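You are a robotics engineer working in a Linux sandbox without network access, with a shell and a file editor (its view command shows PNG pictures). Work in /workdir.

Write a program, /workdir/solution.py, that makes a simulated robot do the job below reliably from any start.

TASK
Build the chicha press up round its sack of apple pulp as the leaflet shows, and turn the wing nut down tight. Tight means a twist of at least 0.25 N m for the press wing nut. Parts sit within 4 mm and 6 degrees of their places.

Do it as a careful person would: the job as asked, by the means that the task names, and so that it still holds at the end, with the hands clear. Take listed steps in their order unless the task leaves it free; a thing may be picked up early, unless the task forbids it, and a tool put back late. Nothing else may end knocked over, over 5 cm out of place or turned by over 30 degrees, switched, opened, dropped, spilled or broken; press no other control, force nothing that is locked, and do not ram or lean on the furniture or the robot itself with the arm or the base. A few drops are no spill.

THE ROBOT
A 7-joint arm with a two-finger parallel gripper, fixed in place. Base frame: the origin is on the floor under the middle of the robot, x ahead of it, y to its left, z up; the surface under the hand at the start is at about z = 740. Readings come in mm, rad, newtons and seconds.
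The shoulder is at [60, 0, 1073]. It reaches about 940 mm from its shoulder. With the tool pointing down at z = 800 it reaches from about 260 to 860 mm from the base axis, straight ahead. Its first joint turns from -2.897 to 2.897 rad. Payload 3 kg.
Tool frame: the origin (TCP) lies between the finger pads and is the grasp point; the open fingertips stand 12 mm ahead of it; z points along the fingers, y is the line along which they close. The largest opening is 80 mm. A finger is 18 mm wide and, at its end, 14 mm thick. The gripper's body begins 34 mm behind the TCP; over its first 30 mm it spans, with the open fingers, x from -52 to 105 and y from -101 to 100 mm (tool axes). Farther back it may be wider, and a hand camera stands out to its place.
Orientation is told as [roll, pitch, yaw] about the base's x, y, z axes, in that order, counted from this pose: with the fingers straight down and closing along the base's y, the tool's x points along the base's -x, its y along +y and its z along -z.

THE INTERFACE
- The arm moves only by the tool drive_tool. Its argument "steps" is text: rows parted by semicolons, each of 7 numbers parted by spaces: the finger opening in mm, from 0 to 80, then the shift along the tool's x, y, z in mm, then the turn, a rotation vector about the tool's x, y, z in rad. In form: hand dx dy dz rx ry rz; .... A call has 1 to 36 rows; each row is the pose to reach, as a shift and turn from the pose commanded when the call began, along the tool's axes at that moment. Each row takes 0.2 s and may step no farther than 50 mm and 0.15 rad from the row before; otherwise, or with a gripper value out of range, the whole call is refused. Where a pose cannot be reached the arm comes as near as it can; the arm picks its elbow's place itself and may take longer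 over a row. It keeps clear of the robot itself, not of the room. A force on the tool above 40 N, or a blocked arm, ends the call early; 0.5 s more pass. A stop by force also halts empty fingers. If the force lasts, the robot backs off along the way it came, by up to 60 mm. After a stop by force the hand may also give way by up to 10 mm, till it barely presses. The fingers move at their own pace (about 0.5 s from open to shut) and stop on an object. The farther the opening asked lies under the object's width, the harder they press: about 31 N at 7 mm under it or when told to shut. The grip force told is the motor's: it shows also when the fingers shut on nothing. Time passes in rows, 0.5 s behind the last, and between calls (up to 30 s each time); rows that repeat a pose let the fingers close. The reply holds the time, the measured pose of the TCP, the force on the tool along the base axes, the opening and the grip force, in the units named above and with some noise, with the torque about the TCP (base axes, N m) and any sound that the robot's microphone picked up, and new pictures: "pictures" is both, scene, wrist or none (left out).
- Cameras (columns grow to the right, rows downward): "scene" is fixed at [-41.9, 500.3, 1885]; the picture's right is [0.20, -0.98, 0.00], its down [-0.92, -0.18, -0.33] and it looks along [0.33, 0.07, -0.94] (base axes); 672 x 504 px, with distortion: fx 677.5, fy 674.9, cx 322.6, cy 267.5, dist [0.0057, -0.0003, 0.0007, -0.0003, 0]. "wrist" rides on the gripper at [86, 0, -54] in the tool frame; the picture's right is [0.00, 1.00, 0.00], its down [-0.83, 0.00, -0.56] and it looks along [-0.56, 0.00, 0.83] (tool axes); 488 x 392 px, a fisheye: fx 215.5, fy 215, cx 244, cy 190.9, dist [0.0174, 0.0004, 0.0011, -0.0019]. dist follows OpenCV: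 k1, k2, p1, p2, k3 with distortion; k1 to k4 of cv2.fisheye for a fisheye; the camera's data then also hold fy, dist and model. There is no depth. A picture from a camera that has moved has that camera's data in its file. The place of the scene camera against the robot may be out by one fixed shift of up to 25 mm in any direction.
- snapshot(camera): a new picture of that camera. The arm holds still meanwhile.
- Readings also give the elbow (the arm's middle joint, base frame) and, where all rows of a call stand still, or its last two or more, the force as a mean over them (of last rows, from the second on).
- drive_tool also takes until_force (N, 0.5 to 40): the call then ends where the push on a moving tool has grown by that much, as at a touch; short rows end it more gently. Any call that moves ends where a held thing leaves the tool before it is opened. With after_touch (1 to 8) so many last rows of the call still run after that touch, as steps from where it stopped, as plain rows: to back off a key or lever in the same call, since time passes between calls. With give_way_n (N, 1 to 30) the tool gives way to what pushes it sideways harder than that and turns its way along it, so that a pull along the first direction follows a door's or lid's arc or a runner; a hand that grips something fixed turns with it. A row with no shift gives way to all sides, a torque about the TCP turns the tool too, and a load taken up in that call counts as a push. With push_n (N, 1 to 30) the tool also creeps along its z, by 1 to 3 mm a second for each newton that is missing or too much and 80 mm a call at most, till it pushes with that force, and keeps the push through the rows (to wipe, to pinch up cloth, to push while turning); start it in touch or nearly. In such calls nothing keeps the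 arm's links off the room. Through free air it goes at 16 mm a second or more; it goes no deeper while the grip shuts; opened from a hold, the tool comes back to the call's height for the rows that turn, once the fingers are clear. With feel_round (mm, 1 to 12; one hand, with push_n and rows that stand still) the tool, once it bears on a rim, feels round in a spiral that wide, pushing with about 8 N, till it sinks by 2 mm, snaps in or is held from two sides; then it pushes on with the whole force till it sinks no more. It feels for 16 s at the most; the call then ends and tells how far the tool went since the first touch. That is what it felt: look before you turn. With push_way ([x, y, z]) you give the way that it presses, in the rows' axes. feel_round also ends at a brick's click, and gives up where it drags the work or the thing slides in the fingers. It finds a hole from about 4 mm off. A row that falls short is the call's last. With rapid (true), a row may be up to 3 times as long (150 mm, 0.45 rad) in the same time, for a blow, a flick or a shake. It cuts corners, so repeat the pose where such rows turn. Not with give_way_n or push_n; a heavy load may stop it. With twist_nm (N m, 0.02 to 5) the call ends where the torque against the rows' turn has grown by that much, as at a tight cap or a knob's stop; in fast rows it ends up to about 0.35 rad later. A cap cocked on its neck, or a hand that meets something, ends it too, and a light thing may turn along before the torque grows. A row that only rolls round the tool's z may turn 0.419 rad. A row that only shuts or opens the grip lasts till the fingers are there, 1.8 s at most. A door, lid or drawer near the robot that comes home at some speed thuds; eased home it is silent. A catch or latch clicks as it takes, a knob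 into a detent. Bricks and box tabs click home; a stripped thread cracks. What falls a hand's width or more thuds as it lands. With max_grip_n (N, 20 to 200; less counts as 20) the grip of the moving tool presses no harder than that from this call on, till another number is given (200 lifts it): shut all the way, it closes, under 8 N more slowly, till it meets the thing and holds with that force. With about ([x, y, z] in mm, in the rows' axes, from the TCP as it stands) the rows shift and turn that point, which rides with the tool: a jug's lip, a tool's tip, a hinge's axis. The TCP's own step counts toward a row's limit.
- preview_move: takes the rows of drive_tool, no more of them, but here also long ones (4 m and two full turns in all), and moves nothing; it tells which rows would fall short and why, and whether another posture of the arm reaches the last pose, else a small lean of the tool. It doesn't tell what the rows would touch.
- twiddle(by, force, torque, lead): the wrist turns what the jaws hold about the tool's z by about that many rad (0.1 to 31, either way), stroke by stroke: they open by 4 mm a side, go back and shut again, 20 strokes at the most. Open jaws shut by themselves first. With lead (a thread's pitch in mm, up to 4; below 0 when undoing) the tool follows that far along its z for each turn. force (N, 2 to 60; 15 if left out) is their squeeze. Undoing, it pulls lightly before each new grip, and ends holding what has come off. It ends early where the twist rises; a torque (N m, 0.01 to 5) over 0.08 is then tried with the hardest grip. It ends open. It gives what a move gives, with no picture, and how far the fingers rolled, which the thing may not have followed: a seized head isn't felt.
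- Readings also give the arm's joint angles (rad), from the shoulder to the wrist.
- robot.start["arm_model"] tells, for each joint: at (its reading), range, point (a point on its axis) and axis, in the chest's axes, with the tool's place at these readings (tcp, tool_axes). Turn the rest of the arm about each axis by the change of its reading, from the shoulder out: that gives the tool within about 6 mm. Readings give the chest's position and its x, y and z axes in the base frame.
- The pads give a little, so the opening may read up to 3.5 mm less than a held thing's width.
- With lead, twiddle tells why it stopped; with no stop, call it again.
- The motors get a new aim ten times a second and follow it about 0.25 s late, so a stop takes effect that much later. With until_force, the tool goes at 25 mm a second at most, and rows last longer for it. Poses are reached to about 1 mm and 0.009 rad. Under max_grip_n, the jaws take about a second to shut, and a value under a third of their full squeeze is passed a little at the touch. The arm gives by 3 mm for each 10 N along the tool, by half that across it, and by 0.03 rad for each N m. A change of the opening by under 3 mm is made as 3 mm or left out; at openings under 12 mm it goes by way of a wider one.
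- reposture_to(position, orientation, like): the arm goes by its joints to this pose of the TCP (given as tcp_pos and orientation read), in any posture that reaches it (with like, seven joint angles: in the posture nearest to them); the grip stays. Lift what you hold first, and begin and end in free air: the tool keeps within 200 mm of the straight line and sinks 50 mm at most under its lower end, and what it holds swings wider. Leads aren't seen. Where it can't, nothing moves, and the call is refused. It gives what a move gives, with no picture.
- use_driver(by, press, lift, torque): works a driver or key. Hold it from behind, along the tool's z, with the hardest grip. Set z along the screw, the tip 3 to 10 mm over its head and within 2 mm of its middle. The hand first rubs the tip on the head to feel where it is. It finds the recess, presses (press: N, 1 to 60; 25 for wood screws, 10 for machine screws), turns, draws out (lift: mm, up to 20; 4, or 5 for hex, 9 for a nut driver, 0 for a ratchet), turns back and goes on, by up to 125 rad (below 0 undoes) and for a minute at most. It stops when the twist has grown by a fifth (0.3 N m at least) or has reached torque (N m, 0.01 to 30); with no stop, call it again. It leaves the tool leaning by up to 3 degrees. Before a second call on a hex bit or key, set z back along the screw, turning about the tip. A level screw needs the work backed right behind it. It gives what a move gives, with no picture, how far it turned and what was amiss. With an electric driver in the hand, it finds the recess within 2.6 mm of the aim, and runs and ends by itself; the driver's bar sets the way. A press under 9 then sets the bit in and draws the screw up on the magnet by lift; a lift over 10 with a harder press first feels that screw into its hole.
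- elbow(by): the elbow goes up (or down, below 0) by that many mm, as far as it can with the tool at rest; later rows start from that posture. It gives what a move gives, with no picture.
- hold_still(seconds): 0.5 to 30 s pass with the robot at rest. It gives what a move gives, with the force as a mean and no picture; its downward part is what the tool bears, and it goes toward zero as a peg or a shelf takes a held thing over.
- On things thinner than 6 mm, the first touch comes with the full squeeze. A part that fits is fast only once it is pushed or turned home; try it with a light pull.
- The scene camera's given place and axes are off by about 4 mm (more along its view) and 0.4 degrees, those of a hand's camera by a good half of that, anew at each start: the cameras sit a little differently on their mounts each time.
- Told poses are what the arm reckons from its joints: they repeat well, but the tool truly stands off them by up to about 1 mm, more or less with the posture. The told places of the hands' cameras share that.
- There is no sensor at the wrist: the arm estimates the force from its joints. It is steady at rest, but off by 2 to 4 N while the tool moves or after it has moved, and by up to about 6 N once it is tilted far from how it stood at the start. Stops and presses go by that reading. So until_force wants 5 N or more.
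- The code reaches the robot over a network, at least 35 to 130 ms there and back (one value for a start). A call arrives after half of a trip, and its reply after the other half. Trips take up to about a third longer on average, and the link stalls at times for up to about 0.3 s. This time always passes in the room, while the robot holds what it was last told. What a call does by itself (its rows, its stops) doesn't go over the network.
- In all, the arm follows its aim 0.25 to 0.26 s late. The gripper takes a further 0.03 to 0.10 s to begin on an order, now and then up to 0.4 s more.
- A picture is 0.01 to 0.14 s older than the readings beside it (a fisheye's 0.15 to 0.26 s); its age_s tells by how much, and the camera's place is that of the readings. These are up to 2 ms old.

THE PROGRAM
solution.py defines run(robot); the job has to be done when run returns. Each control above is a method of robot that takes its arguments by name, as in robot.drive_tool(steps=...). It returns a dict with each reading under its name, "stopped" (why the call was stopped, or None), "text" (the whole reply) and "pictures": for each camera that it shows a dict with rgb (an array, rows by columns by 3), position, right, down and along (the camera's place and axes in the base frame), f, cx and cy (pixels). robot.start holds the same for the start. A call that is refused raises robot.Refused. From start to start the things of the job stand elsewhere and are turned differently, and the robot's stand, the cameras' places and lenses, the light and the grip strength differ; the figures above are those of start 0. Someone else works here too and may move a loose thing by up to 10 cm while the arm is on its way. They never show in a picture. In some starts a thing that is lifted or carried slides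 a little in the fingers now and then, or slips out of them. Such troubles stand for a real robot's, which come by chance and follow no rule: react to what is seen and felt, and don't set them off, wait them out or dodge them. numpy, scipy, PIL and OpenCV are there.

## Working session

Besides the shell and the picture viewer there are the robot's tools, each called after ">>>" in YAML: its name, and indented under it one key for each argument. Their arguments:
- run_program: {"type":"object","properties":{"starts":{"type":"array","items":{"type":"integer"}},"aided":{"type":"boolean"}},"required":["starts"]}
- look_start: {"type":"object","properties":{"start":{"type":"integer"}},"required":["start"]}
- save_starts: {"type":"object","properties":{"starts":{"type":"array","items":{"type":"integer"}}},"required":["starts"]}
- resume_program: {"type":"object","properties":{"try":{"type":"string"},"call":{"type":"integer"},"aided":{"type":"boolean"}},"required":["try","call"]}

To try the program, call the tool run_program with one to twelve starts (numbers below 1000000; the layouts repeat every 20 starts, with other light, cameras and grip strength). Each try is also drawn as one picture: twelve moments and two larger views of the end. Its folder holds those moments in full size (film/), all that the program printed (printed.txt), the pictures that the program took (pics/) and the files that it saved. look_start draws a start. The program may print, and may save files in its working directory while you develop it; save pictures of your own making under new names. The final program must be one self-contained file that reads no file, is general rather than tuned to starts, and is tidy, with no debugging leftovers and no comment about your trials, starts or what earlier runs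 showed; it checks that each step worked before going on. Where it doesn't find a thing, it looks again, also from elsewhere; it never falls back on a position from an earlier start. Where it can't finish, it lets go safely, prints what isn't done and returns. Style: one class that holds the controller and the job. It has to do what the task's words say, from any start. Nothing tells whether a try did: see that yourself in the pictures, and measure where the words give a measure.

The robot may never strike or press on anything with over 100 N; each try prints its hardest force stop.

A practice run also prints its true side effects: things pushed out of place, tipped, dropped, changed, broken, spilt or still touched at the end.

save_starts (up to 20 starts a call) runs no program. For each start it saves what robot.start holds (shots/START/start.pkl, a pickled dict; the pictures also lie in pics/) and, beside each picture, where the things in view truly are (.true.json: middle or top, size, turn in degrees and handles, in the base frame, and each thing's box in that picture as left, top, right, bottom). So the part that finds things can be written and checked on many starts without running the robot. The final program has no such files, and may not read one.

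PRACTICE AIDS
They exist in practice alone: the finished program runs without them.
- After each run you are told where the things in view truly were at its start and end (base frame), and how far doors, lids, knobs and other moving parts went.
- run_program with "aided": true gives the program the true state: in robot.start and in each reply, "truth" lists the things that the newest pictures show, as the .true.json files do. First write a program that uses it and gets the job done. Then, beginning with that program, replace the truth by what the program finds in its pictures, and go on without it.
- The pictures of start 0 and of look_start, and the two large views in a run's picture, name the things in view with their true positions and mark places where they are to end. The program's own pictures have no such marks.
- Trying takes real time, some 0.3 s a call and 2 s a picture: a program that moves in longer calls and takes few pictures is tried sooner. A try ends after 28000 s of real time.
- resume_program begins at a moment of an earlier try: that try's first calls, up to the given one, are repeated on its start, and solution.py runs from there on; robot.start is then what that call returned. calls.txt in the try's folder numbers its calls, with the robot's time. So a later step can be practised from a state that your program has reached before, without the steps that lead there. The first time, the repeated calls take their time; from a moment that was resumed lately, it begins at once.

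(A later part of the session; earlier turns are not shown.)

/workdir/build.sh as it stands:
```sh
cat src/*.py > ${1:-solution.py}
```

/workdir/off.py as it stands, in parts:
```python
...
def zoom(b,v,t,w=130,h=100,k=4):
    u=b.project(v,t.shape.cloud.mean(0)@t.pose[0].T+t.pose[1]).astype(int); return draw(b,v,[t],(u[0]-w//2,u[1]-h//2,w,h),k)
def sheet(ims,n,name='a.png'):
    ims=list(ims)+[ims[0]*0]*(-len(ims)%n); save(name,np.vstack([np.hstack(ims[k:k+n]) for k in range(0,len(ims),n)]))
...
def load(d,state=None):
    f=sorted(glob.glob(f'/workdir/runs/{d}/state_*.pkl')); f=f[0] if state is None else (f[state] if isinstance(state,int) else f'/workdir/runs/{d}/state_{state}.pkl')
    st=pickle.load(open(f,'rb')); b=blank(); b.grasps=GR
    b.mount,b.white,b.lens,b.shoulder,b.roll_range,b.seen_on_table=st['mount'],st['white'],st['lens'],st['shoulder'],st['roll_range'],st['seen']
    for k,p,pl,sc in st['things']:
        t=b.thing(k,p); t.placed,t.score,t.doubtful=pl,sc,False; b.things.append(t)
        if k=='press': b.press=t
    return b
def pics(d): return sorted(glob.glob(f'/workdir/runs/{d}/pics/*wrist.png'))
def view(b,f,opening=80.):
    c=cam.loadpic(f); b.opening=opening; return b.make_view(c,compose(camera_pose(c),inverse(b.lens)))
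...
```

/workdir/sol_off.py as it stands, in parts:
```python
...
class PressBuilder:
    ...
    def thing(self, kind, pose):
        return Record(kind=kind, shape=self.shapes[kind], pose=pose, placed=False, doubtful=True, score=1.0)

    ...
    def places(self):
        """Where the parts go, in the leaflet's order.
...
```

```bash
cd /workdir; cat o1.txt; cut -c1-230 runs/017_start17/log.txt | tail -105
```

```text
0 83s . . . . . . . . . s10(t59) . . plate PARK(1 t0,0 z1) p5(t8) . . . .
4 93s . . . . . . . . . . . . . . . . .
8 87s . . . . . . . . . . . . . . . w10(t30) nut PARK(14 t1,0 z1) n0(t0)
9 142s . . . . . . . . stave PARK(4 t43,0 z1) s3(t8) stave PARK(15 t29,59 z1) s3(t8) . . . . block SHOVE([-20. -75.] tilt 22 8s) block STUCK . .
10 86s . . . . . . . . . stave PARK(1 t0,0 z0) s10(t59) . . . . . . .
12 241s . . . . . . . . . . . . plate PARK(3 t0,0 z1) p5(t8) . block SHOVE([114.  30.] tilt 22 30s) b1(t0) . .
13 125s . . . . . . . . stave PARK(10 t31,59 z1) s3(t8) stave PARK(4 t0,0 z0) stave PARK(13 t29,59 z1) s3(t8) . . . . . . .
14 114s . . . . . . . . . stave PARK(2 t3,0 z0) stave PARK(3 t0,0 z0) stave PARK(3 t0,0 z0) stave PARK(3 t0,0 z0) stave PARK(3 t0,0 z0) stave PARK(3 t0,0 z0) . . . . . . .
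15 98s . . . . . . . s9(t45) . . . . p8(t11) . . . .
5 127s . . . . . . . . . stave PARK(10 t29,59 z1) s3(t8) . . p7(t12) . . . .
1 83s . . . . . . . s8(t30) . . . . . . . . .
2 75s . . . . . . . . . . . . . . block PARK(2 t0,0 z1) b1(t0) . .
3 68s . . . . . . . . . . . . . . . . .
6 86s . . . . . . . . . . . . . . . . .
7 88s . . . . . . . . . . . . . . . . .
11 98s . . . . . . . . . . . . plate PARK(1 t0,0 z1) p5(t8) . . . .
16 85s . . . . . . . . . . . p14(t8) . . . . .
18 61s . . . . . . . . s7(t45) . . . . . . . .
19 84s . . . . . . . . . . . . . . . . .
   track [-1.  2.  0.] [ 0.  -0.   0.1] rate 0.76  true [('plate', array([ 0.7, -1.6, -0.5]), 21.0, 0)]
   track [-0.1  0.3  0. ] [-0.   0.  -0.1] rate 0.72  true [('plate', array([ 0.8, -1.9, -0.5]), 21.0, 0)]
   settle 0 [-0.4  0.2  0.2] [-0.4  0.2  0.2] [0.1 0.3 0.1]
   hold [ 0.3  0.1 -0.6] [-0.   0.8 -0.2] rate 0.75 call 256  true [('plate', array([ 0.3, -1.6, -1.4]), 21.0, 0)]
   held at 17.2 joints [ 0.6 -0.1 -0.6  2.8 -0.5  0.4 -1.5]
   hold [-0.1  0.1 -0. ] [ 0.   0.7 -0. ] rate 0.77 call 258  true [('plate', array([ 1.5, -0.3, -0.9]), 90.0, 0)]
   hold [ 0.1  0.1 -0.1] [ 0.   0.1 -0. ] rate 0.80 call 260  true [('plate', array([ 1.6,  0.1, -1.1]), 90.0, 1)]
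   settle 0 [ 0.4 -0.2 -0.4] [ 0.4 -0.2 -0.4] [-0.3  0.1  0.3]
     call 261 drive_tool stopped in row 24: the force on the tool changed by as much as was ask [] F [0.6, -0.5, 0.0]
   open 23 at [548.1 221.  902.2] F [0.6, -0.5, 0.0] call 261
   put True call 263  true [('plate', array([-0. ,  0.9, -0.5]), 89.0, 0)]
   seat fit [-1.4  0.3 -0.6] [-0.4 -0.1 -0.4] edges 0.58
   seated, calls 1  true [('plate', array([-0. ,  0.9, -0.5]), 89.0, 0)]
PICK plate [ 381.  -256.2  755.5]  cost 5.1 w18 open 31 tilt 8/8 drop 0 call 264 t 573.9 cpu 143
   (posture) [ 0.6  0.  -0.6 -0.   0.2  0.  -0.2] 268
   track [-1.3 -0.5  0. ] [-0.  -0.   0.1] rate 0.79  true [('plate', array([ 1.2,  0.7, -0.5]), 118.0, 0)]
   track [-0.  -0.2  0. ] [ 0.   0.  -0.1] rate 0.73  true [('plate', array([ 1.3,  0.9, -0.5]), 118.0, 0)]
   settle 2 [-1.1 -0.6 -0.5] [ 0.2 -0.4 -0.1] [-0.3 -0.1  0.3]
   hold [ 0.3  0.2 -0.7] [ 0.2  0.8 -0.6] rate 0.76 call 277  true [('plate', array([ 1. ,  0.2, -0.9]), 118.0, 0)]
   held at 17.2 joints [-0.1  0.  -0.6  2.7  0.4  0.4  1.6]
   hold [0.1 0.1 0.1] [0.2 0.  0.3] rate 0.74 call 280  true [('plate', array([-0.9, -1.1, -1.5]), -90.0, 1)]
   hold [ 0.   0.1 -0.1] [0.2 0.2 0.1] rate 0.78 call 282  true [('plate', array([-1.2, -1. , -0.9]), -90.0, 0)]
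   settle 0 [ 0.4 -0.3  0.4] [ 0.4 -0.3  0.4] [-0.3  0.6 -0.3]
     call 283 drive_tool stopped in row 23: the force on the tool changed by as much as was ask [] F [0.9, -1.3, 2.0]
   open 23 at [612.3 220.  902.3] F [0.9, -1.3, 2.0] call 283
   put True call 285  true [('plate', array([-0. , -0.5, -0.5]), -90.0, 0)]
   seat fit [ 1.7 -0.3 -1. ] [-0.   0.8  0. ] edges 0.64
   seated, calls 1  true [('plate', array([-0. , -0.5, -0.5]), -90.0, 0)]
PICK block [704.6 134.5 762.5]  cost 1.1 w22 open 35 tilt 15/15 drop 0 call 286 t 619.0 cpu 146
   track [0.1 0.1 0. ] [-0.   0.  -0.1] rate 0.89  true [('block', array([-0.7, -0.6, -0.5]), 127.0, 0)]
   track [0.6 0.7 0. ] [-0.   0.  -0.1] rate 0.88  true [('block', array([-1.3, -1.4, -0.5]), 127.0, 0)]
   settle 0 [-0.3 -0.2 -0.8] [-0.3 -0.2 -0.8] [ 0.1  0.3 -0. ]
   hold [-0.   0.2 -0.8] [ 0.1  0.3 -0.1] rate 0.88 call 294  true [('block', array([-1. , -0.8, -0.8]), 127.0, 0)]
   held at 21.4 joints [ 0.3  0.8 -0.   1.3 -0.1  1.2 -0.4]
   hold [-0.   0.1  0. ] [ 0.1 -0.1 -0.1] rate 0.72 call 296  true [('block', array([-0.7, -0.9, -0.4]), 90.0, 1)]
   hold [ 0. -0.  0.] [-0.  -0.2 -0. ] rate 0.72 call 298  true [('block', array([-1.5,  0. ,  0. ]), 90.0, 1)]
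   settle 1 [ 0.4 -0.2  0.7] [ 0.4  0.1 -0.8] [-0.2  0.1 -0.1]
     call 300 drive_tool stopped in row 9: the force on the tool changed by as much as was aske [] F [0.7, -0.6, 1.3]
   open 27 at [617.3 240.5 929.6] F [0.7, -0.6, 1.3] call 300
   put True call 302  true [('block', array([-1. , -0.3, -0.5]), 90.0, 0)]
   seat fit [ 0.4 -0.3  0.3] [ 0.1 -0.5 -0.3] edges 0.74
   seated, calls 1  true [('block', array([-1. , -0.3, -0.5]), 90.0, 0)]
PICK block [740.1 -39.  762.5]  cost 0.5 w22 open 35 tilt 0/0 drop 0 call 303 t 644.5 cpu 148
   track [-0.4  0.3  0. ] [-0.   0.  -0.1] rate 0.83  true [('block', array([ 0.3, -1.2, -0.5]), -40.0, 0)]
   track [0.1 0.3 0. ] [ 0. -0.  0.] rate 0.84  true [('block', array([ 0.2, -1.6, -0.5]), -40.0, 0)]
   settle 0 [-0.2 -0.4 -0.1] [-0.2 -0.4 -0.1] [0.  0.  0.2]
   hold [-0.8  0.1 -0.7] [-0.  -0.3 -0.5] rate 0.87 call 311  true [('block', array([-0.6, -1.4, -0.5]), -39.0, 0)]
   held at 21.1 joints [-0.   0.7  0.   1.6 -0.   0.9 -0.9]
   hold [ 0.1  0.1 -0.2] [ 0.1 -0.1 -0. ] rate 0.78 call 313  true [('block', array([-1.4, -0.8, -0.3]), -90.0, 0)]
   hold [ 0.1 -0.  -0.1] [-0.1 -0.   0. ] rate 0.76 call 315  true [('block', array([-0.6, -0.1, -0.5]), -90.0, 0)]
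   settle 0 [-0.5 -0.1  0. ] [-0.5 -0.1  0. ] [ 0.1 -0.1  0.2]
     call 316 drive_tool stopped in row 9: the force on the tool changed by as much as was aske [] F [0.8, -0.1, 1.8]
   open 27 at [615.6 199.3 936.3] F [0.8, -0.1, 1.8] call 316
   put True call 318  true [(' hoop', array([ -0.1,  17.7, -12.5]), 60.0, 0), ('block', array([-1.1, -0.3, -0.5]), -90.0, 0)]
   seat fit [-0.3  0.1 -0.1] [ 0.1 -0.   0.3] edges 0.74
   seated, calls 1  true [(' hoop', array([ -0.1,  17.7, -12.5]), 60.0, 0), ('block', array([-1.1, -0.3, -0.5]), -90.0, 0)]
PICK washer [376.7 176.7 746. ]  cost 0.4 w56 open 69 tilt 0/0 drop 0 call 319 t 668.2 cpu 150
   track [1.4 0.4 0. ] [-0.   0.   0.2] rate 0.82  true [('asher', array([-1. , -0.1, -0. ]), -37.0, 0)]
   track [0.3 0.1 0. ] [-0.   0.   0.7] rate 0.77  true [('asher', array([-1.4, -0.2, -0. ]), -37.0, 0)]
   settle 0 [ 0.1  0.  -0.4] [ 0.1  0.  -0.4] [-0. -0.  0.]
   hold [ 0.7  0.2 -1.9] [ 0.1 -0.2  0. ] rate 0.62 call 327  true [('asher', array([-0.7, -0.3, -2.2]), -38.0, 0)]
   held at 54.9 joints [ 0.4  0.   0.2  2.8 -0.   0.3  0.4]
   hold [ 0.3  0.  -0.3] [-0.1  0.4  0. ] rate 0.69 call 329  true [('asher', array([ 0. , -1.1, -1.5]), 46.0, 0)]
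   settle 1 [ 1.  -0.1 -0.5] [-0.1 -0.3 -0.2] [ 0.1  0.5 -0.1]
     call 331 drive_tool stopped in row 19: the force on the tool changed by as much as was ask [] F [0.5, -0.7, -0.9]
   open 61 at [580.4 221.7 949. ] F [0.5, -0.7, -0.9] call 331
   put True call 333  true [('asher', array([ 1. , -1.3,  0. ]), 46.0, 0)]
   seat fit [0.  0.1 1.9] [0.2 0.2 0. ] edges 0.71
   seated, calls 1  true [('asher', array([ 1. , -1.3,  0. ]), 46.0, 0)]
PICK nut [ 515.  -210.3  754. ]  cost 0.0 w36 open 49 tilt 0/0 drop 0 call 334 t 696.0 cpu 151
   track [-0.2  2.7  0. ] [-0.  -0.  -0.3] rate 0.66  true []
   track [0.1 0.2 0. ] [0.  0.  0.2] rate 0.67  true []
   settle 0 [-0.2  0.1 -0.1] [-0.2  0.1 -0.1] [ 0.1  0.  -0. ]
   hold [ 0.4  0.2 -1.2] [-0.  -0.6 -0.1] rate 0.75 call 342  true []
   held at 35.9 joints [-0.1  0.3 -0.3  2.4  0.2  0.5 -2.2]
   hold [ 0.4  0.1 -0.3] [ 0.2 -0.   0.1] rate 0.51 call 344  true []
   settle 2 [-1.6 -0.4  0.7] [ 0.6 -0.7  0.4] [-0.1  0.   0.4]
  nut touch call 347 tool [579.  220.8 979.5] spin 2.90 nut z 225.0 F [-0.3, 0.2, -1.8] T [-0.04, 0.19, 0.01] w 35.9 None
  nut turn call 349 tool [580.  221.7 973.7] spin 1.33 nut z 219.2 F [-4.2, 0.1, 2.0] T [-0.16, 0.2, -0.09] w 35.9 None
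time: 722.6
tcp_pos: [580.0, 221.7, 973.7]
orientation: [0.004, 0.012, 1.331]
contact_force: [-4.2, 0.1, 2.0]
wrist_torque: [-0.16, 0.2, -0.09]
grip_width: 35.9
grip_force: 32.0
joint angles: [0.459, 0.173, -0.056, 2.112, 0.002, 0.867, -0.929]
elbow: [182.8, 56.0, 1370.1]
joints allow a turn about the tool's z of: [2.967, -2.793]
chest position: [-0.1, 0.1, 1072.9]
chest axes: [[1.0, 0.0, 0.0002],
  nut turn call 350 tool [581.5 219.9 973.1] spin -0.24 nut z 218.6 F [-2.4, -0.7, 1.7] T [-0.33, 0.15, -0.17] w 35.9 None
time: 726.4
tcp_pos: [581.5, 219.9, 973.1]
orientation: [0.002, 0.01, -0.239]
contact_force: [-2.4, -0.7, 1.7]
wrist_torque: [-0.33, 0.15, -0.17]
grip_width: 35.9
grip_force: 31.6
joint angles: [0.553, 0.175, -0.161, 2.114, 0.047, 0.866, 0.604]
elbow: [181.9, 59.9, 1369.9]
joints allow a turn about the tool's z of: [1.571, -4.363]
chest position: [-0.0, 0.1, 1072.9]
chest axes: [[1.0, 0.0, 0.0001]
  nut pull False call 351 tool [581.5 219.9 973.1] spin -0.24 nut z 218.6 F [0.6, 0.4, -5.3] T [-0.3, 0.09, -0.22] w 35.9 None
```

```bash
cd /workdir && cut -c1-260 runs/017_start1/log.txt | tail -12; echo; cut -c1-200 runs/017_start3/log.txt | tail -12; echo; grep -n "seat fit" runs/017_start{1,3,17}/log.txt | cut -c5-120
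```

```text
tcp_pos: [581.9, 218.9, 973.2]
orientation: [0.002, 0.007, -0.239]
contact_force: [-2.1, -1.1, 3.6]
wrist_torque: [0.1, 0.11, 0.0]
grip_width: 35.9
grip_force: 20.8
joint angles: [0.391, 0.173, 0.005, 2.114, 0.005, 0.862, 0.632]
elbow: [184.9, 52.1, 1369.8]
joints allow a turn about the tool's z of: [1.396, -4.363]
chest position: [-0.2, -0.1, 1072.9]
chest axes: [[1.0, 0.0, 0.0001], [
  nut pull False call 363 tool [581.9 218.9 973.2] spin -0.24 nut z 219.0 F [0.4, 0.3, -2.5] T [0.14, 0.03, -0.08] w 35.9 None

    try: r = f(self, *a, **k)
             ~^^^^^^^^^^^^^^^
  File "solution.py", line 1243, in pick
    self.travel(self.above(plan.start.tool, 80), plan.start.opening)
    ~~~~~~~~~~~^^^^^^^^^^^^^^^^^^^^^^^^^^^^^^^^^^^^^^^^^^^^^^^^^^^^^
  File "solution.py", line 1443, in g
    try: r = f(self, *a, **k)
             ~^^^^^^^^^^^^^^^
  File "solution.py", line 469, in travel
    raise Trouble(f'the arm did not get to its goal ({self.reply["stopped"]})')
<run_path>.Trouble: the arm did not get to its goal (None)


/017_start1/log.txt:18:   seat fit [-0.  -0.2 -0.3] [-0.8  0.2  0.1] edges 0.72
/017_start1/log.txt:31:   seat fit [ 0.5 -0.5  0.4] [ 0.  -0.2 -0.5] edges 0.65
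/017_start1/log.txt:44:   seat fit [ 0.2 -0.2 -0.5] [ 0.3  0.3 -1.3] edges 0.64
/017_start1/log.txt:57:   seat fit [ 0.4 -0.4 -0.6] [0.2 0.1 0.2] edges 0.65
/017_start1/log.txt:70:   seat fit [ 0.2 -0.5  0.5] [ 0.1 -0.1  0.1] edges 0.70
/017_start1/log.txt:84:   seat fit [-0.2  0.3  0.4] [0.2 0.5 0.1] edges 0.64
/017_start1/log.txt:97:   seat fit [-0.3  0.3 -0.3] [-0.1  0.6 -1. ] edges 0.68
/017_start1/log.txt:110:   seat fit [-1.2 -0.2  0.3] [-0.3  0.5  0.2] edges 0.80
/017_start1/log.txt:123:   seat fit [-0.3 -0.2  0.1] [-0.4  0.1 -0.3] edges 0.68
/017_start1/log.txt:136:   seat fit [-0.1 -0.7  0.3] [-0.1 -0.1  0.3] edges 0.77
/017_start1/log.txt:151:   seat fit [-0.1  1.8  1. ] [ 0.1  0.7 -0. ] edges 0.81
/017_start1/log.txt:167:   seat fit [-0.3  0.7 -0.6] [-0.1 -0.1  0.4] edges 0.71
/017_start1/log.txt:181:   seat fit [1.2 0.1 0.1] [-0.6  1.  -0.2] edges 0.68
/017_start1/log.txt:195:   seat fit [ 0.3 -0.7  0.2] [ 0.  -0.1  0.2] edges 0.79
/017_start1/log.txt:209:   seat fit [-1.1 -0.2  0.2] [ 0.2 -0.4 -0.4] edges 0.65
/017_start1/log.txt:222:   seat fit [0.2 0.4 2.1] [-0.2  0.2  0. ] edges 0.74
/017_start3/log.txt:27:   seat fit [ 0.1 -0.   0.4] [ 0.4 -0.1 -0.4] edges 0.70
/017_start3/log.txt:41:   seat fit [0.3 0.4 0.5] [ 0.7  0.  -0.5] edges 0.62
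/017_start3/log.txt:56:   seat fit [ 0.5 -0.5 -0.5] [ 0.1 -0.3  0.9] edges 0.75
/017_start3/log.txt:71:   seat fit [ 0.8 -0.2  0.4] [ 0.2 -0.4  0.2] edges 0.76
/017_start3/log.txt:85:   seat fit [ 0.7 -0.5  0.4] [-0.1 -0.3 -0.4] edges 0.61
/017_start3/log.txt:98:   seat fit [ 0.1 -0.2  0.4] [ 0.3  0.3 -0.2] edges 0.53
/017_start3/log.txt:111:   seat fit [-0.1 -0.1 -0. ] [ 0.   0.5 -0.4] edges 0.67
/017_start3/log.txt:124:   seat fit [-0.4 -0.6  0.1] [-0.4  0.4 -0.3] edges 0.71
/017_start3/log.txt:137:   seat fit [-0.3 -1.3  0.2] [-0.5 -0.2 -0.6] edges 0.73
/017_start3/log.txt:150:   seat fit [ 0.9 -2.2  1.1] [-0.  -0.3 -0. ] edges 0.78
/017_start3/log.txt:163:   seat fit [ 0.9 -1.2  1.1] [-0.   0.5 -0. ] edges 0.72
/017_start3/log.txt:177:   seat fit [-0.3  0.3  0.8] [ 0.4 -0.7 -0.1] edges 0.63
/017_start3/log.txt:193:   seat fit [ 0.2 -0.2  0. ] [-1.5  0.4 -1.1] edges 0.57
/017_start3/log.txt:209:   seat fit [-0.9  0.7  1.1] [0.  1.4 1.2] edges 0.59
/017_start3/log.txt:225:   seat fit [-0.2  0.5  0.3] [ 0.2 -0.3  0.8] edges 0.75
/017_start3/log.txt:238:   seat fit [ 0.2 -0.6  2. ] [-0.1 -0.   0. ] edges 0.77
/017_start17/log.txt:20:   seat fit [-0.2  0.  -0.6] [ 0.5  0.2 -1.2] edges 0.72
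/017_start17/log.txt:33:   seat fit [ 0.2 -0.1 -0.5] [-0.3 -0.2 -0.1] edges 0.59
/017_start17/log.txt:46:   seat fit [ 0.2 -0.3 -0.7] [ 0.5 -0.4  0.1] edges 0.74
/017_start17/log.txt:59:   seat fit [ 0.4 -0.3 -0.2] [-0.2 -0.7  0.4] edges 0.70
/017_start17/log.txt:72:   seat fit [-0.8 -0.5  0.2] [-0.1 -0.1  0.3] edges 0.66
/017_start17/log.txt:85:   seat fit [-0.7  0.7  0.3] [0.1 0.3 0.3] edges 0.64
/017_start17/log.txt:98:   seat fit [-0.8  0.8  0. ] [-0.1  0.8  0.2] edges 0.59
/017_start17/log.txt:111:   seat fit [-0.8 -0.1  0.3] [-0.6  1.   0.3] edges 0.74
/017_start17/log.txt:124:   seat fit [-0.3 -0.4 -0.3] [-0.4  0.3 -0.5] edges 0.74
/017_start17/log.txt:137:   seat fit [-0.9 -0.2  0.2] [-0.3 -0.1 -0.2] edges 0.74
/017_start17/log.txt:149:   seat fit [ 0.8 -2.   0.7] [ 0.3  0.3 -0. ] edges 0.83
/017_start17/log.txt:163:   seat fit [-1.4  0.3 -0.6] [-0.4 -0.1 -0.4] edges 0.58
/017_start17/log.txt:178:   seat fit [ 1.7 -0.3 -1. ] [-0.   0.8  0. ] edges 0.64
/017_start17/log.txt:192:   seat fit [ 0.4 -0.3  0.3] [ 0.1 -0.5 -0.3] edges 0.74
/017_start17/log.txt:206:   seat fit [-0.3  0.1 -0.1] [ 0.1 -0.   0.3] edges 0.74
/017_start17/log.txt:219:   seat fit [0.  0.1 1.9] [0.2 0.2 0. ] edges 0.71
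```

```bash
cd /workdir && for i in 17 1 2 3; do ls -l --time-style=full-iso runs/017_start$i | awk '{print $7,$9}' | sort | sed -n '2p;$p'; done; grep -n "nut " runs/017_start1/log.txt | cut -c1-200; cut -c1-200 runs/017_start2/log.txt | head -120
```

```text
00:00:00.000000000 calls.txt
17:26:13.794147284 film
00:00:00.000000000 calls.txt
17:26:19.994147006 film
00:00:00.000000000 calls.txt
17:38:52.566113209 film
00:00:00.000000000 calls.txt
17:26:31.970146468 film
224:PICK nut [ 519.2 -146.9  754. ]  cost 0.0 w36 open 49 tilt 0/0 drop 0 call 346 t 715.0 cpu 155
232:  nut touch call 359 tool [578.5 221.  979.6] spin 2.90 nut z 225.4 F [0.3, -0.1, -0.5] T [0.06, -0.07, 0.01] w 35.9 None
233:  nut turn call 361 tool [580.5 221.5 973.5] spin 1.33 nut z 219.3 F [-6.1, -2.5, 3.2] T [-0.04, -0.08, 0.02] w 35.9 None
246:  nut turn call 362 tool [581.9 218.9 973.2] spin -0.24 nut z 219.0 F [-2.1, -1.1, 3.6] T [0.1, 0.11, 0.0] w 35.9 None
259:  nut pull False call 363 tool [581.9 218.9 973.2] spin -0.24 nut z 219.0 F [0.4, 0.3, -2.5] T [0.14, 0.03, -0.08] w 35.9 None
press [629.3 220.3 740. ] -180.0 mount [ 0.3  3.1 -0.1] call 14
   (posture) [ 0.6 -0.1 -0.6 -0.  -0.3  0.   0.2] 20
 inspect [ 505.4 -245.5  755.5] before: missing  | low [('plate', 0.53, array([ 505., -246.,  755.]))]
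   -> missing  | low [] call 42
scanned, missing  | low [] call 42 cpu 46
PICK stave [644.3 352.3 797.5]  cost 2.0 w32 open 45 tilt 0/0 drop 0 call 42 t 114.5 cpu 50
   track [-0.1 -0.7  0. ] [ 0.   0.  -0.3] rate 0.74  true [('stave', array([ 0.8,  0.5, -0.5]), 169.0, 0)]
   track [0.  0.7 0. ] [ 0.   0.  -1.5] rate 0.71  true [('stave', array([ 0.7, -0.3, -0.5]), 169.0, 0)]
   settle 0 [-0.3 -0.5 -0.1] [-0.3 -0.5 -0.1] [-0.1  0.   0.3]
   hold [-0.1  0.2 -0.8] [ 0.3 -0.8 -0.5] rate 0.69 call 50  true [('stave', array([ 0.6, -1.1, -0.4]), 169.0, 0)]
   held at 31.5 joints [ 0.3  0.6  0.3  1.6 -0.2  1.  -0.7]
   hold [-0.1  0.1 -0.1] [ 0.1  0.1 -0.1] rate 0.77 call 53  true [('stave', array([-0.2,  0.5, -0.7]), 19.0, 0)]
   hold [ 0.3  0.  -0. ] [ 0.  -0.2 -0.2] rate 0.78 call 55  true [('stave', array([ 0.2,  0.2, -0.8]), 19.0, 1)]
   settle 1 [-0.6  0.8  0.3] [0.1 0.2 0.4] [-0.3 -0.1 -0.3]
     call 57 drive_tool stopped in row 13: the force on the tool changed by as much as was ask [] F [0.2, 0.4, 2.6]
   open 37 at [609.5 280.4 904.9] F [0.2, 0.4, 2.6] call 57
   put True call 59  true [('stave', array([ 0.4,  0.3, -0.5]), 18.0, 0)]
   seat fit [-0.2  0.1 -1.4] [0.3 0.4 0.5] edges 0.62
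   seated, calls 1  true [('stave', array([ 0.4,  0.3, -0.5]), 18.0, 0)]
PICK stave [698.3 339.2 797.5]  cost 3.7 w32 open 45 tilt 15/15 drop 16 call 60 t 153.2 cpu 60
   (posture) [-0.6  0.1  0.7 -0.  -0.5  0.1  0.3] 63
   track [-0.6 -0.6  0. ] [-0.  -0.  -0.2] rate 0.79  true [('stave', array([ 1.3,  0.3, -0.5]), 126.0, 0)]
   track [-0.1  0.1  0. ] [0.  0.  0.3] rate 0.81  true [('stave', array([ 1.4,  0.3, -0.5]), 126.0, 0)]
   settle 1 [0.6 0.2 0.8] [-0.2 -0.1 -0.4] [0.3 0.1 0. ]
   hold [ 1.   0.2 -0.2] [-0.7 -0.4  0.1] rate 0.68 call 71  true [('stave', array([ 1.7, -0.2,  0.3]), 126.0, 1)]
   held at 31.5 joints [-0.1  0.7  0.7  1.7 -0.6  0.7 -2.9]
   hold [0.3 0.1 0.1] [ 0.2 -0.2 -0.2] rate 0.76 call 74  true [('stave', array([-0.2, -1.7,  0.7]), -17.0, 0)]
   hold [-0.1  0.1  0.1] [ 0.   0.7 -0.1] rate 0.57 call 76  true [('stave', array([ 0.1, -1. ,  0.1]), -18.0, 1)]
   settle 2 [0.4 0.1 0.4] [0.6 0.2 0.5] [ 0.1 -0.1 -0. ]
   open 37 at [649.6 283.3 920.8] F [1.1, 1.7, 1.7] call 79
   put True call 81  true [('stave', array([ 1.1,  0.3, -0.5]), -18.0, 0)]
   seat fit [-0.1  0.4  0.2] [-0.3  0.   0.3] edges 0.60
   seated, calls 1  true [('stave', array([ 1.1,  0.3, -0.5]), -18.0, 0)]
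PICK stave [585.3 354.2 797.5]  cost 3.7 w32 open 45 tilt 15/15 drop 16 call 82 t 204.3 cpu 71
   track [0.4 0.7 0. ] [ 0.  -0.  -0.3] rate 0.71  true [('stave', array([ 0.3, -0.9, -0.5]), 155.0, 0)]
   track [-0.   0.2  0. ] [-0.   0.   1.6] rate 0.72  true [('stave', array([ 0.3, -1.2, -0.5]), 155.0, 0)]
   settle 0 [0.1 0.  0.4] [0.1 0.  0.4] [ 0.1 -0.1 -0.3]
   hold [0.5 0.1 0.4] [-0.1 -0.4  0.2] rate 0.66 call 90  true [('stave', array([-0.2, -1.8, -0.4]), 155.0, 0)]
   held at 31.5 joints [ 0.4  0.6  0.3  1.6 -0.3  1.2 -0.4]
   hold [ 0.4  0.1 -0.2] [ 0.  -0.1  0.3] rate 0.76 call 92  true [('stave', array([-0.3, -1.7, -0.4]), 126.0, 1)]
   hold [-0.2  0.1  0.1] [0.  0.5 0.2] rate 0.59 call 94  true [('stave', array([-0.1, -0.5, -0.4]), 126.0, 1)]
   settle 0 [ 0.9  0.2 -0.1] [ 0.9  0.2 -0.1] [-0.4  0.4 -0.6]
   open 37 at [682.1 258.6 921.5] F [0.8, -0.5, 1.5] call 95
   put True call 97  true [('stave', array([ 0.4,  0.4, -0.5]), 126.0, 0)]
   seat fit [ 0.2  0.4 -1. ] [ 0.1 -0.3  0.2] edges 0.66
   seated, calls 1  true [('stave', array([ 0.4,  0.4, -0.5]), 126.0, 0)]
PICK stave [497.4 354.2 797.5]  cost 3.2 w32 open 45 tilt 8/8 drop 16 call 98 t 237.4 cpu 80
   track [-0.4 -0.2  0. ] [0.  0.  0.9] rate 0.69  true [('stave', array([ 1. ,  0. , -0.5]), -26.0, 0)]
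   track [0.2 0.5 0. ] [-0.  -0.  -0.8] rate 0.70  true [('stave', array([ 0.7, -0.5, -0.5]), -26.0, 0)]
   settle 0 [ 0.3 -0.2 -0.6] [ 0.3 -0.2 -0.6] [0.4 0.1 0. ]
   hold [ 0.1  0.3 -1.5] [ 0.1 -0.3  0. ] rate 0.71 call 106  true [('stave', array([ 0.3, -0.9, -1.3]), -26.0, 1)]
   held at 31.5 joints [ 0.3  0.2  0.4  2.3 -0.   0.6 -0.4]
   hold [1.3 0.1 2.6] [-0.  -0.7  0.2] rate 0.77 call 109  true [('stave', array([ 0.9,  0.2, -1.3]), 90.0, 1)]
   hold [-0.  -0.1  0.2] [ 0.1  0.1 -0.1] rate 0.80 call 111  true [('stave', array([ 1.1,  0. , -0.8]), 90.0, 1)]
   settle 2 [ 0.2  0.6 -0.7] [ 0.8  0.3 -0.1] [ 0.1 -0.1  0. ]
   open 37 at [692.9 220.5 922.8] F [0.2, -0.8, 2.3] call 114
   put True call 116  true [('stave', array([2.2, 4.7, 4.5]), 90.0, 6)]
   seat fit [ 0.5 -0.1 -0.1] [ 0.1 -0.3 -0.3] edges 0.06
   seat fit [ 0.2  1.5 -1.3] [ 0.4 -0.2  0.6] edges 0.25
  !! check_seat the stave does not sit in its place | call 125
RECOVER held False 80.0 at [ 688.7  236.2 1020.7] call 125
 inspect [688.7 236.2 770. ] before: missing stave:1 | low []
   -> missing  | low [('stave', 0.55, array([632., 456., 778.]))] call 134
   rested [ 0.3  0.4  0.   1.6 -0.   1.2 -3. ] 2
PICK stave [411.2 343.3 797.5]  cost 3.2 w32 open 45 tilt 8/8 drop 16 call 136 t 317.5 cpu 97
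   track [ 0.4 -0.3  0. ] [-0.   0.  -1.4] rate 0.78  true [('stave', array([ 0.4, -0. , -0.5]), -57.0, 0)]
   track [0.2 0.3 0. ] [-0.   0.  -0.2] rate 0.75  true [('stave', array([ 0.2, -0.4, -0.5]), -57.0, 0)]
   settle 1 [-0.7 -0.7 -0.2] [ 0.5  0.1 -0. ] [-0.2 -0.2 -0.3]
   hold [ 1.   0.2 -0.8] [-0.5 -0.5 -0.1] rate 0.58 call 146  true [('stave', array([ 0.4, -0.4, -1. ]), -57.0, 1)]
   held at 31.5 joints [ 0.7 -0.   0.1  2.5 -0.1  0.5  0.3]
   hold [ 0.3  0.1 -0.3] [ 0.1 -0.1 -0.2] rate 0.72 call 149  true [('stave', array([ 1.6,  0.3, -1.2]), 92.0, 0)]
     call 150 drive_tool stopped in row 5: the force on the tool changed by as much as was aske [] F [-0.5, -0.3, 1.1]
  !! put the stave did not get through (stopped in row 5: the force on the tool changed by as much as was asked; the commanded pose now lies on the row's line, as far along as the tool got) | call 150
RECOVER held True 31.5 at [ 696.5  219.5 1021.3] call 150
  set aside call 151
   hold [ 0.1  0.  -0.4] [-1.2  0.   0.1] rate 0.84 call 154  true [('stave', array([-0.5, -0.4, -1.1]), -106.0, 2)]
   settle 2 [0.6 0.8 0.6] [0.2 0.2 0.6] [-0.1 -0.2 -0.4]
     call 157 drive_tool stopped in row 8: the force on the tool changed by as much as was aske [] F [0.4, -0.1, 2.3]
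   open 37 at [510.2  20.  854.6] F [0.4, -0.1, 2.3] call 157
   put True call 159  true [('stave', array([-0.3, -0.3, -0.5]), -106.0, 0)]
 inspect [696.5 219.5 770. ] before: missing  | low [('stave', 0.55, array([632., 456., 778.]))]
   (posture) [-0.5  0.1  0.6 -0.  -0.4  0.1  0.2] 166
   -> missing  | low [('stave', 0.55, array([632., 456., 778.]))] call 167
   (posture) [-0.5  0.1  0.6 -0.  -0.3  0.   0.2] 168
   rested [ 0.3  0.4 -0.   1.6  0.   1.2 -3. ] 2
PICK stave [509.3  20.3 797.5]  cost 3.2 w32 open 45 tilt 8/8 drop 16 call 169 t 395.1 cpu 106
   track [-1.5  0.1  0. ] [0. 0. 0.] rate 0.81  true [('stave', array([ 1.2, -0.4, -0.5]), -106.0, 0)]
   track [ 0.2 -0.1  0. ] [0.  0.  0.6] rate 0.75  true [('stave', array([ 1. , -0.3, -0.5]), -106.0, 0)]
   settle 2 [-0.2  0.6  0.4] [-0.1  0.  -0. ] [-0.1 -0.2  0.3]
   hold [ 0.1  0.2 -0.9] [-0.7 -0.4  0.2] rate 0.78 call 181  true [('stave', array([-0.6, -0.2, -0.9]), -106.0, 1)]
   held at 31.5 joints [ 0.2 -0.1 -0.1  2.6 -0.1  0.5  0.4]
   hold [0.7 0.1 2.8] [ 0.5 -1.  -0.1] rate 0.77 call 184  true [('stave', array([ 1.4,  0. , -1. ]), 90.0, 0)]
     call 185 drive_tool stopped in row 5: the force on the tool changed by as much as was aske [] F [-0.9, -1.2, 2.1]
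  !! put the stave did not get through (stopped in row 5: the force on the tool changed by as much as was asked; the commanded pose now lies on the row's line, as far along as the tool got) | call 185
RECOVER held True 31.5 at [ 697.1  220.5 1022.8] call 185
  set aside call 186
   hold [-0.2  0.   0.1] [ 0.  -0.1  0. ] rate 0.82 call 189  true [('stave', array([-0.4, -0.6, -1. ]), -107.0, 1)]
   settle 0 [-0.2  0.3 -0.5] [-0.2  0.3 -0.5] [-0.  -0.3 -0.1]
     call 190 drive_tool stopped in row 8: the force on the tool changed by as much as was aske [] F [0.0, 0.4, 3.1]
   open 37 at [509.1  20.6 858. ] F [0.0, 0.4, 3.1] call 190
   put True call 192  true [('stave', array([-1.3, -0.3, -0.5]), -107.0, 0)]
 inspect [697.1 220.5 770. ] before: missing  | low [('stave', 0.55, array([632., 456., 778.]))]
   (posture) [-0.5  0.1  0.6 -0.  -0.5  0.1  0.3] 199
   -> missing  | low [('stave', 0.55, array([632., 456., 778.]))] call 200
   (posture) [-0.5  0.1  0.7 -0.  -0.3  0.   0.2] 201
   rested [ 0.3  0.4  0.   1.6  0.   1.2 -3. ] 2
PICK stave [509.3  20.3 797.5]  cost 3.2 w32 open 45 tilt 8/8 drop 16 call 202 t 470.0 cpu 116
   track [-2.1  1.   0. ] [0.  0.  0.6] rate 0.81  true [('stave', array([ 0.8, -1.3, -0.5]), -107.0, 0)]
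   track [ 0.3 -0.2  0. ] [ 0.   0.  -0.7] rate 0.82  true [('stave', array([ 0.5, -1.1, -0.5]), -107.0, 0)]
   settle 0 [-0.3  0.4 -0. ] [-0.3  0.4 -0. ] [ 0.1  0.  -0.4]
   hold [-0.3  0.2 -0.8] [ 0.4 -0.6 -0.2] rate 0.80 call 212  true [('stave', array([-0.5, -0.4, -0.8]), -106.0, 0)]
   held at 31.5 joints [ 0.2 -0.1 -0.1  2.6 -0.1  0.5  0.4]
   hold [ 0.4  0.2 -0.2] [ 0.2 -0.2 -0. ] rate 0.77 call 215  true [('stave', array([ 1. ,  0.2, -1.4]), 90.0, 0)]
     call 216 drive_tool stopped in row 5: the force on the tool changed by as much as was aske [] F [0.4, 0.1, 3.3]
  !! put the stave did not get through (stopped in row 5: the force on the tool changed by as much as was asked; the commanded pose now lies on the row's line, as far along as the tool got) | call 216
RECOVER held True 31.5 at [ 698.5  221.2 1019.9] call 216
  set aside call 217
   hold [-0.2  0.   0.1] [-0.1  0.1  0.1] rate 0.82 call 220  true [('stave', array([ 0.3, -0.2, -0.8]), -107.0, 1)]
   settle 2 [ 0.4 -1.   0.3] [ 0.3 -0.6  0.3] [-0.1 -0.  -0.2]
     call 223 drive_tool stopped in row 8: the force on the tool changed by as much as was aske [] F [0.2, -1.2, 2.8]
```

View /workdir/runs/017_start2/film.png

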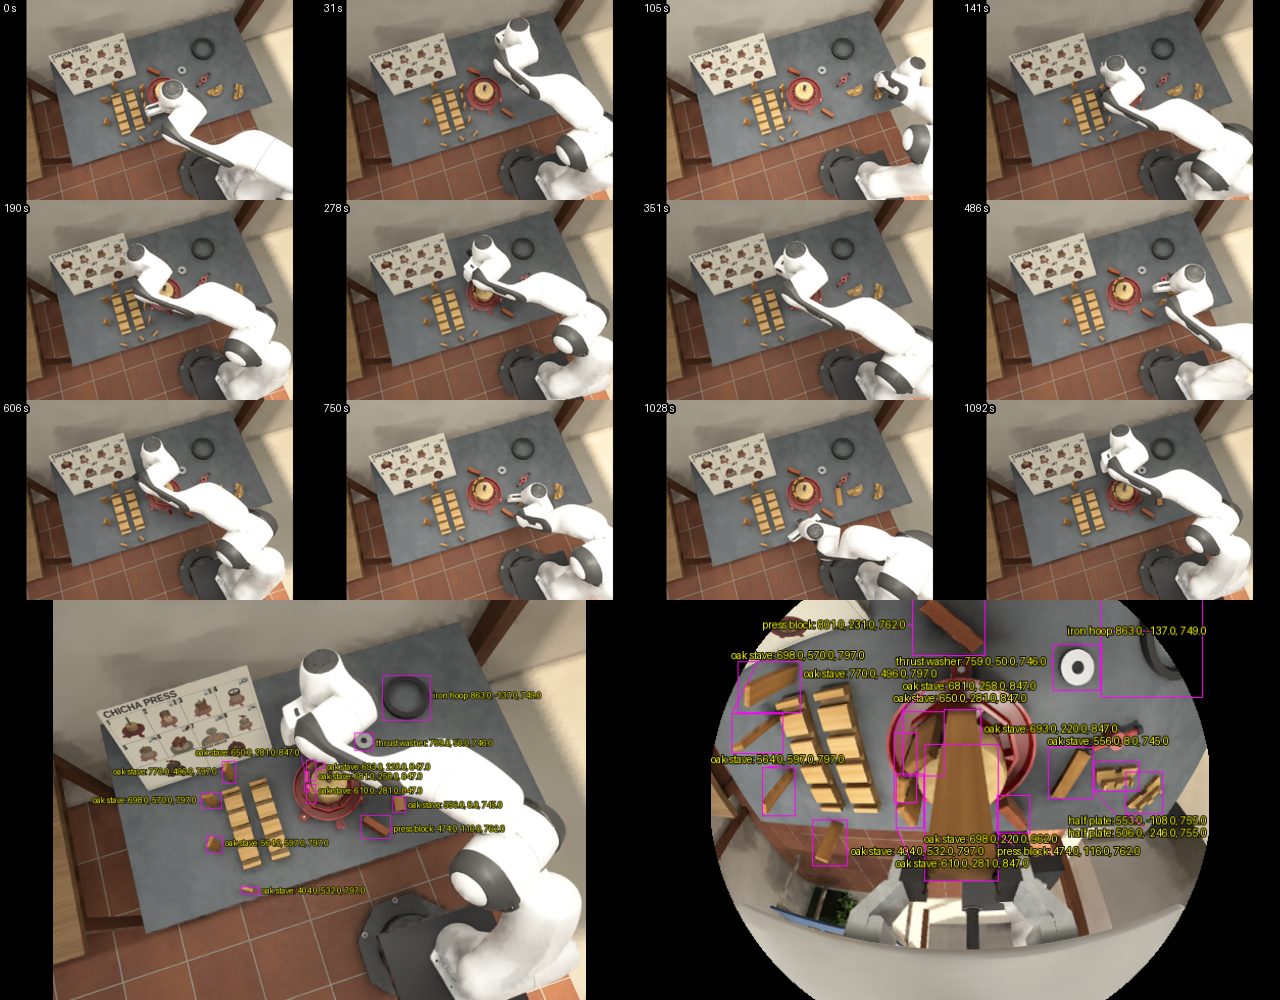

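```bash
cd /workdir && export OMP_NUM_THREADS=1 OPENBLAS_NUM_THREADS=1 && ls runs/017_start2/pics | grep wrist.png | sed -n 30,52p | tr '\n' ' '; sed -n 108,126p runs/017_start2/calls.txt | cut -c1-150; ls runs/017_start2/*.pkl
```

```text
088_wrist.png 092_wrist.png 094_wrist.png 101_wrist.png 104_wrist.png 106_wrist.png 110_wrist.png 113_wrist.png 115_wrist.png 119_wrist.png 122_wrist.png 124_wrist.png 128_wrist.png 132_wrist.png 134_wrist.png 140_wrist.png 143_wrist.png 145_wrist.png 147_wrist.png 149_wrist.png 153_wrist.png 155_wrist.png 157_wrist.png 108 263.7 s drive_tool
109 263.7 s snapshot
110 268.8 s drive_tool
111 268.8 s snapshot
112 269.9 s drive_tool
113 270.8 s drive_tool
114 272.6 s drive_tool
115 273.7 s drive_tool
116 275.1 s drive_tool
117 275.1 s snapshot
118 277.6 s drive_tool
119 277.7 s snapshot
120 282.2 s drive_tool
121 282.3 s snapshot
122 286.8 s drive_tool
123 286.8 s snapshot
124 291.3 s drive_tool
125 291.4 s snapshot
126 292.6 s drive_tool
runs/017_start2/state_0042.pkl
runs/017_start2/state_0060.pkl
runs/017_start2/state_0082.pkl
runs/017_start2/state_0098.pkl
runs/017_start2/state_0136.pkl
runs/017_start2/state_0169.pkl
runs/017_start2/state_0202.pkl
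runs/017_start2/state_0235.pkl
runs/017_start2/state_0268.pkl
runs/017_start2/state_0301.pkl
runs/017_start2/state_0333.pkl
runs/017_start2/state_0364.pkl
runs/017_start2/state_0397.pkl
runs/017_start2/state_0504.pkl
```

```bash
cd /workdir && export OMP_NUM_THREADS=1 OPENBLAS_NUM_THREADS=1 && cat > t18.py <<'E'
from off import *
b=load('017_start2','0098'); pl=b.places()[3]
x=b.thing('stave',pl.poses[0])
ims=[]
for n,o in ((115,31.5),(119,37),(122,80),(124,80),(128,80),(132,80)):
    v=view(b,f'runs/017_start2/pics/{n:03d}_wrist.png',o); ims.append(zoom(b,v,x,150,150,3))
sheet(ims,3)
E
python3 t18.py
```

```text
(no output)
```

View /workdir/v/a.png

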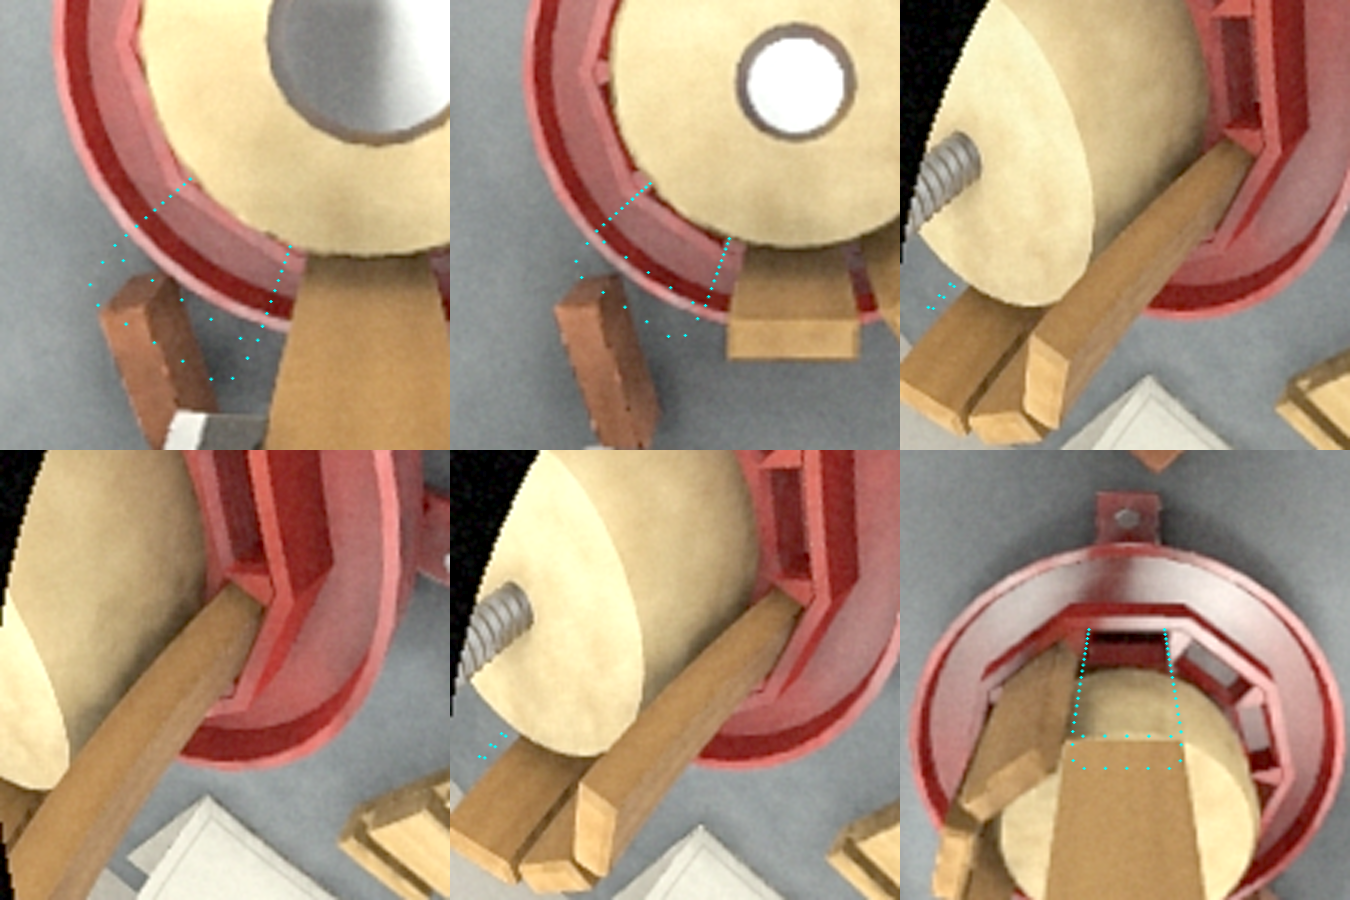

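```bash
cd /workdir && export OMP_NUM_THREADS=1 OPENBLAS_NUM_THREADS=1 && cat runs/017_start2/pics/132_wrist.json | head -c 600; cat >> off.py <<'E'
def pic_of(d,call):
    """picture file taken by this call (a snapshot)"""
    n=[int(l.split()[0]) for l in open(f'/workdir/runs/{d}/calls.txt') if l.split()[-1]=='snapshot']
    f=pics(d); f=f[len(f)-len(n):] if len(f)>=len(n) else f
    return f[n.index(call)-len(n)]
E
cat > t18.py <<'E'
from off import *
b=load('017_start2','0098'); pl=b.places()[3]
x=b.thing('stave',pl.poses[0])
ims=[]
for n,o in ((111,31.5),(117,37),(119,80),(121,80),(123,80),(125,80)):
    f=pic_of('017_start2',n); print(f); v=view(b,f,o); ims.append(zoom(b,v,x,150,150,3))
sheet(ims,3)
E
python3 t18.py
```

```text
{"position": [788.6, 221.1, 1071.5], "right": [0.0054, -1.0, -0.0021], "down": [-0.7463, -0.0055, 0.6656], "along": [-0.6656, -0.002, -0.7463], "f": 215.5, "cx": 244.0, "cy": 190.9, "fy": 215.0, "dist": [0.0174, 0.0004, 0.0011, -0.0019], "model": "fisheye", "age_s": 0.188}/workdir/runs/017_start2/pics/134_wrist.png
/workdir/runs/017_start2/pics/140_wrist.png
/workdir/runs/017_start2/pics/143_wrist.png
/workdir/runs/017_start2/pics/145_wrist.png
/workdir/runs/017_start2/pics/147_wrist.png
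/workdir/runs/017_start2/pics/149_wrist.png
```

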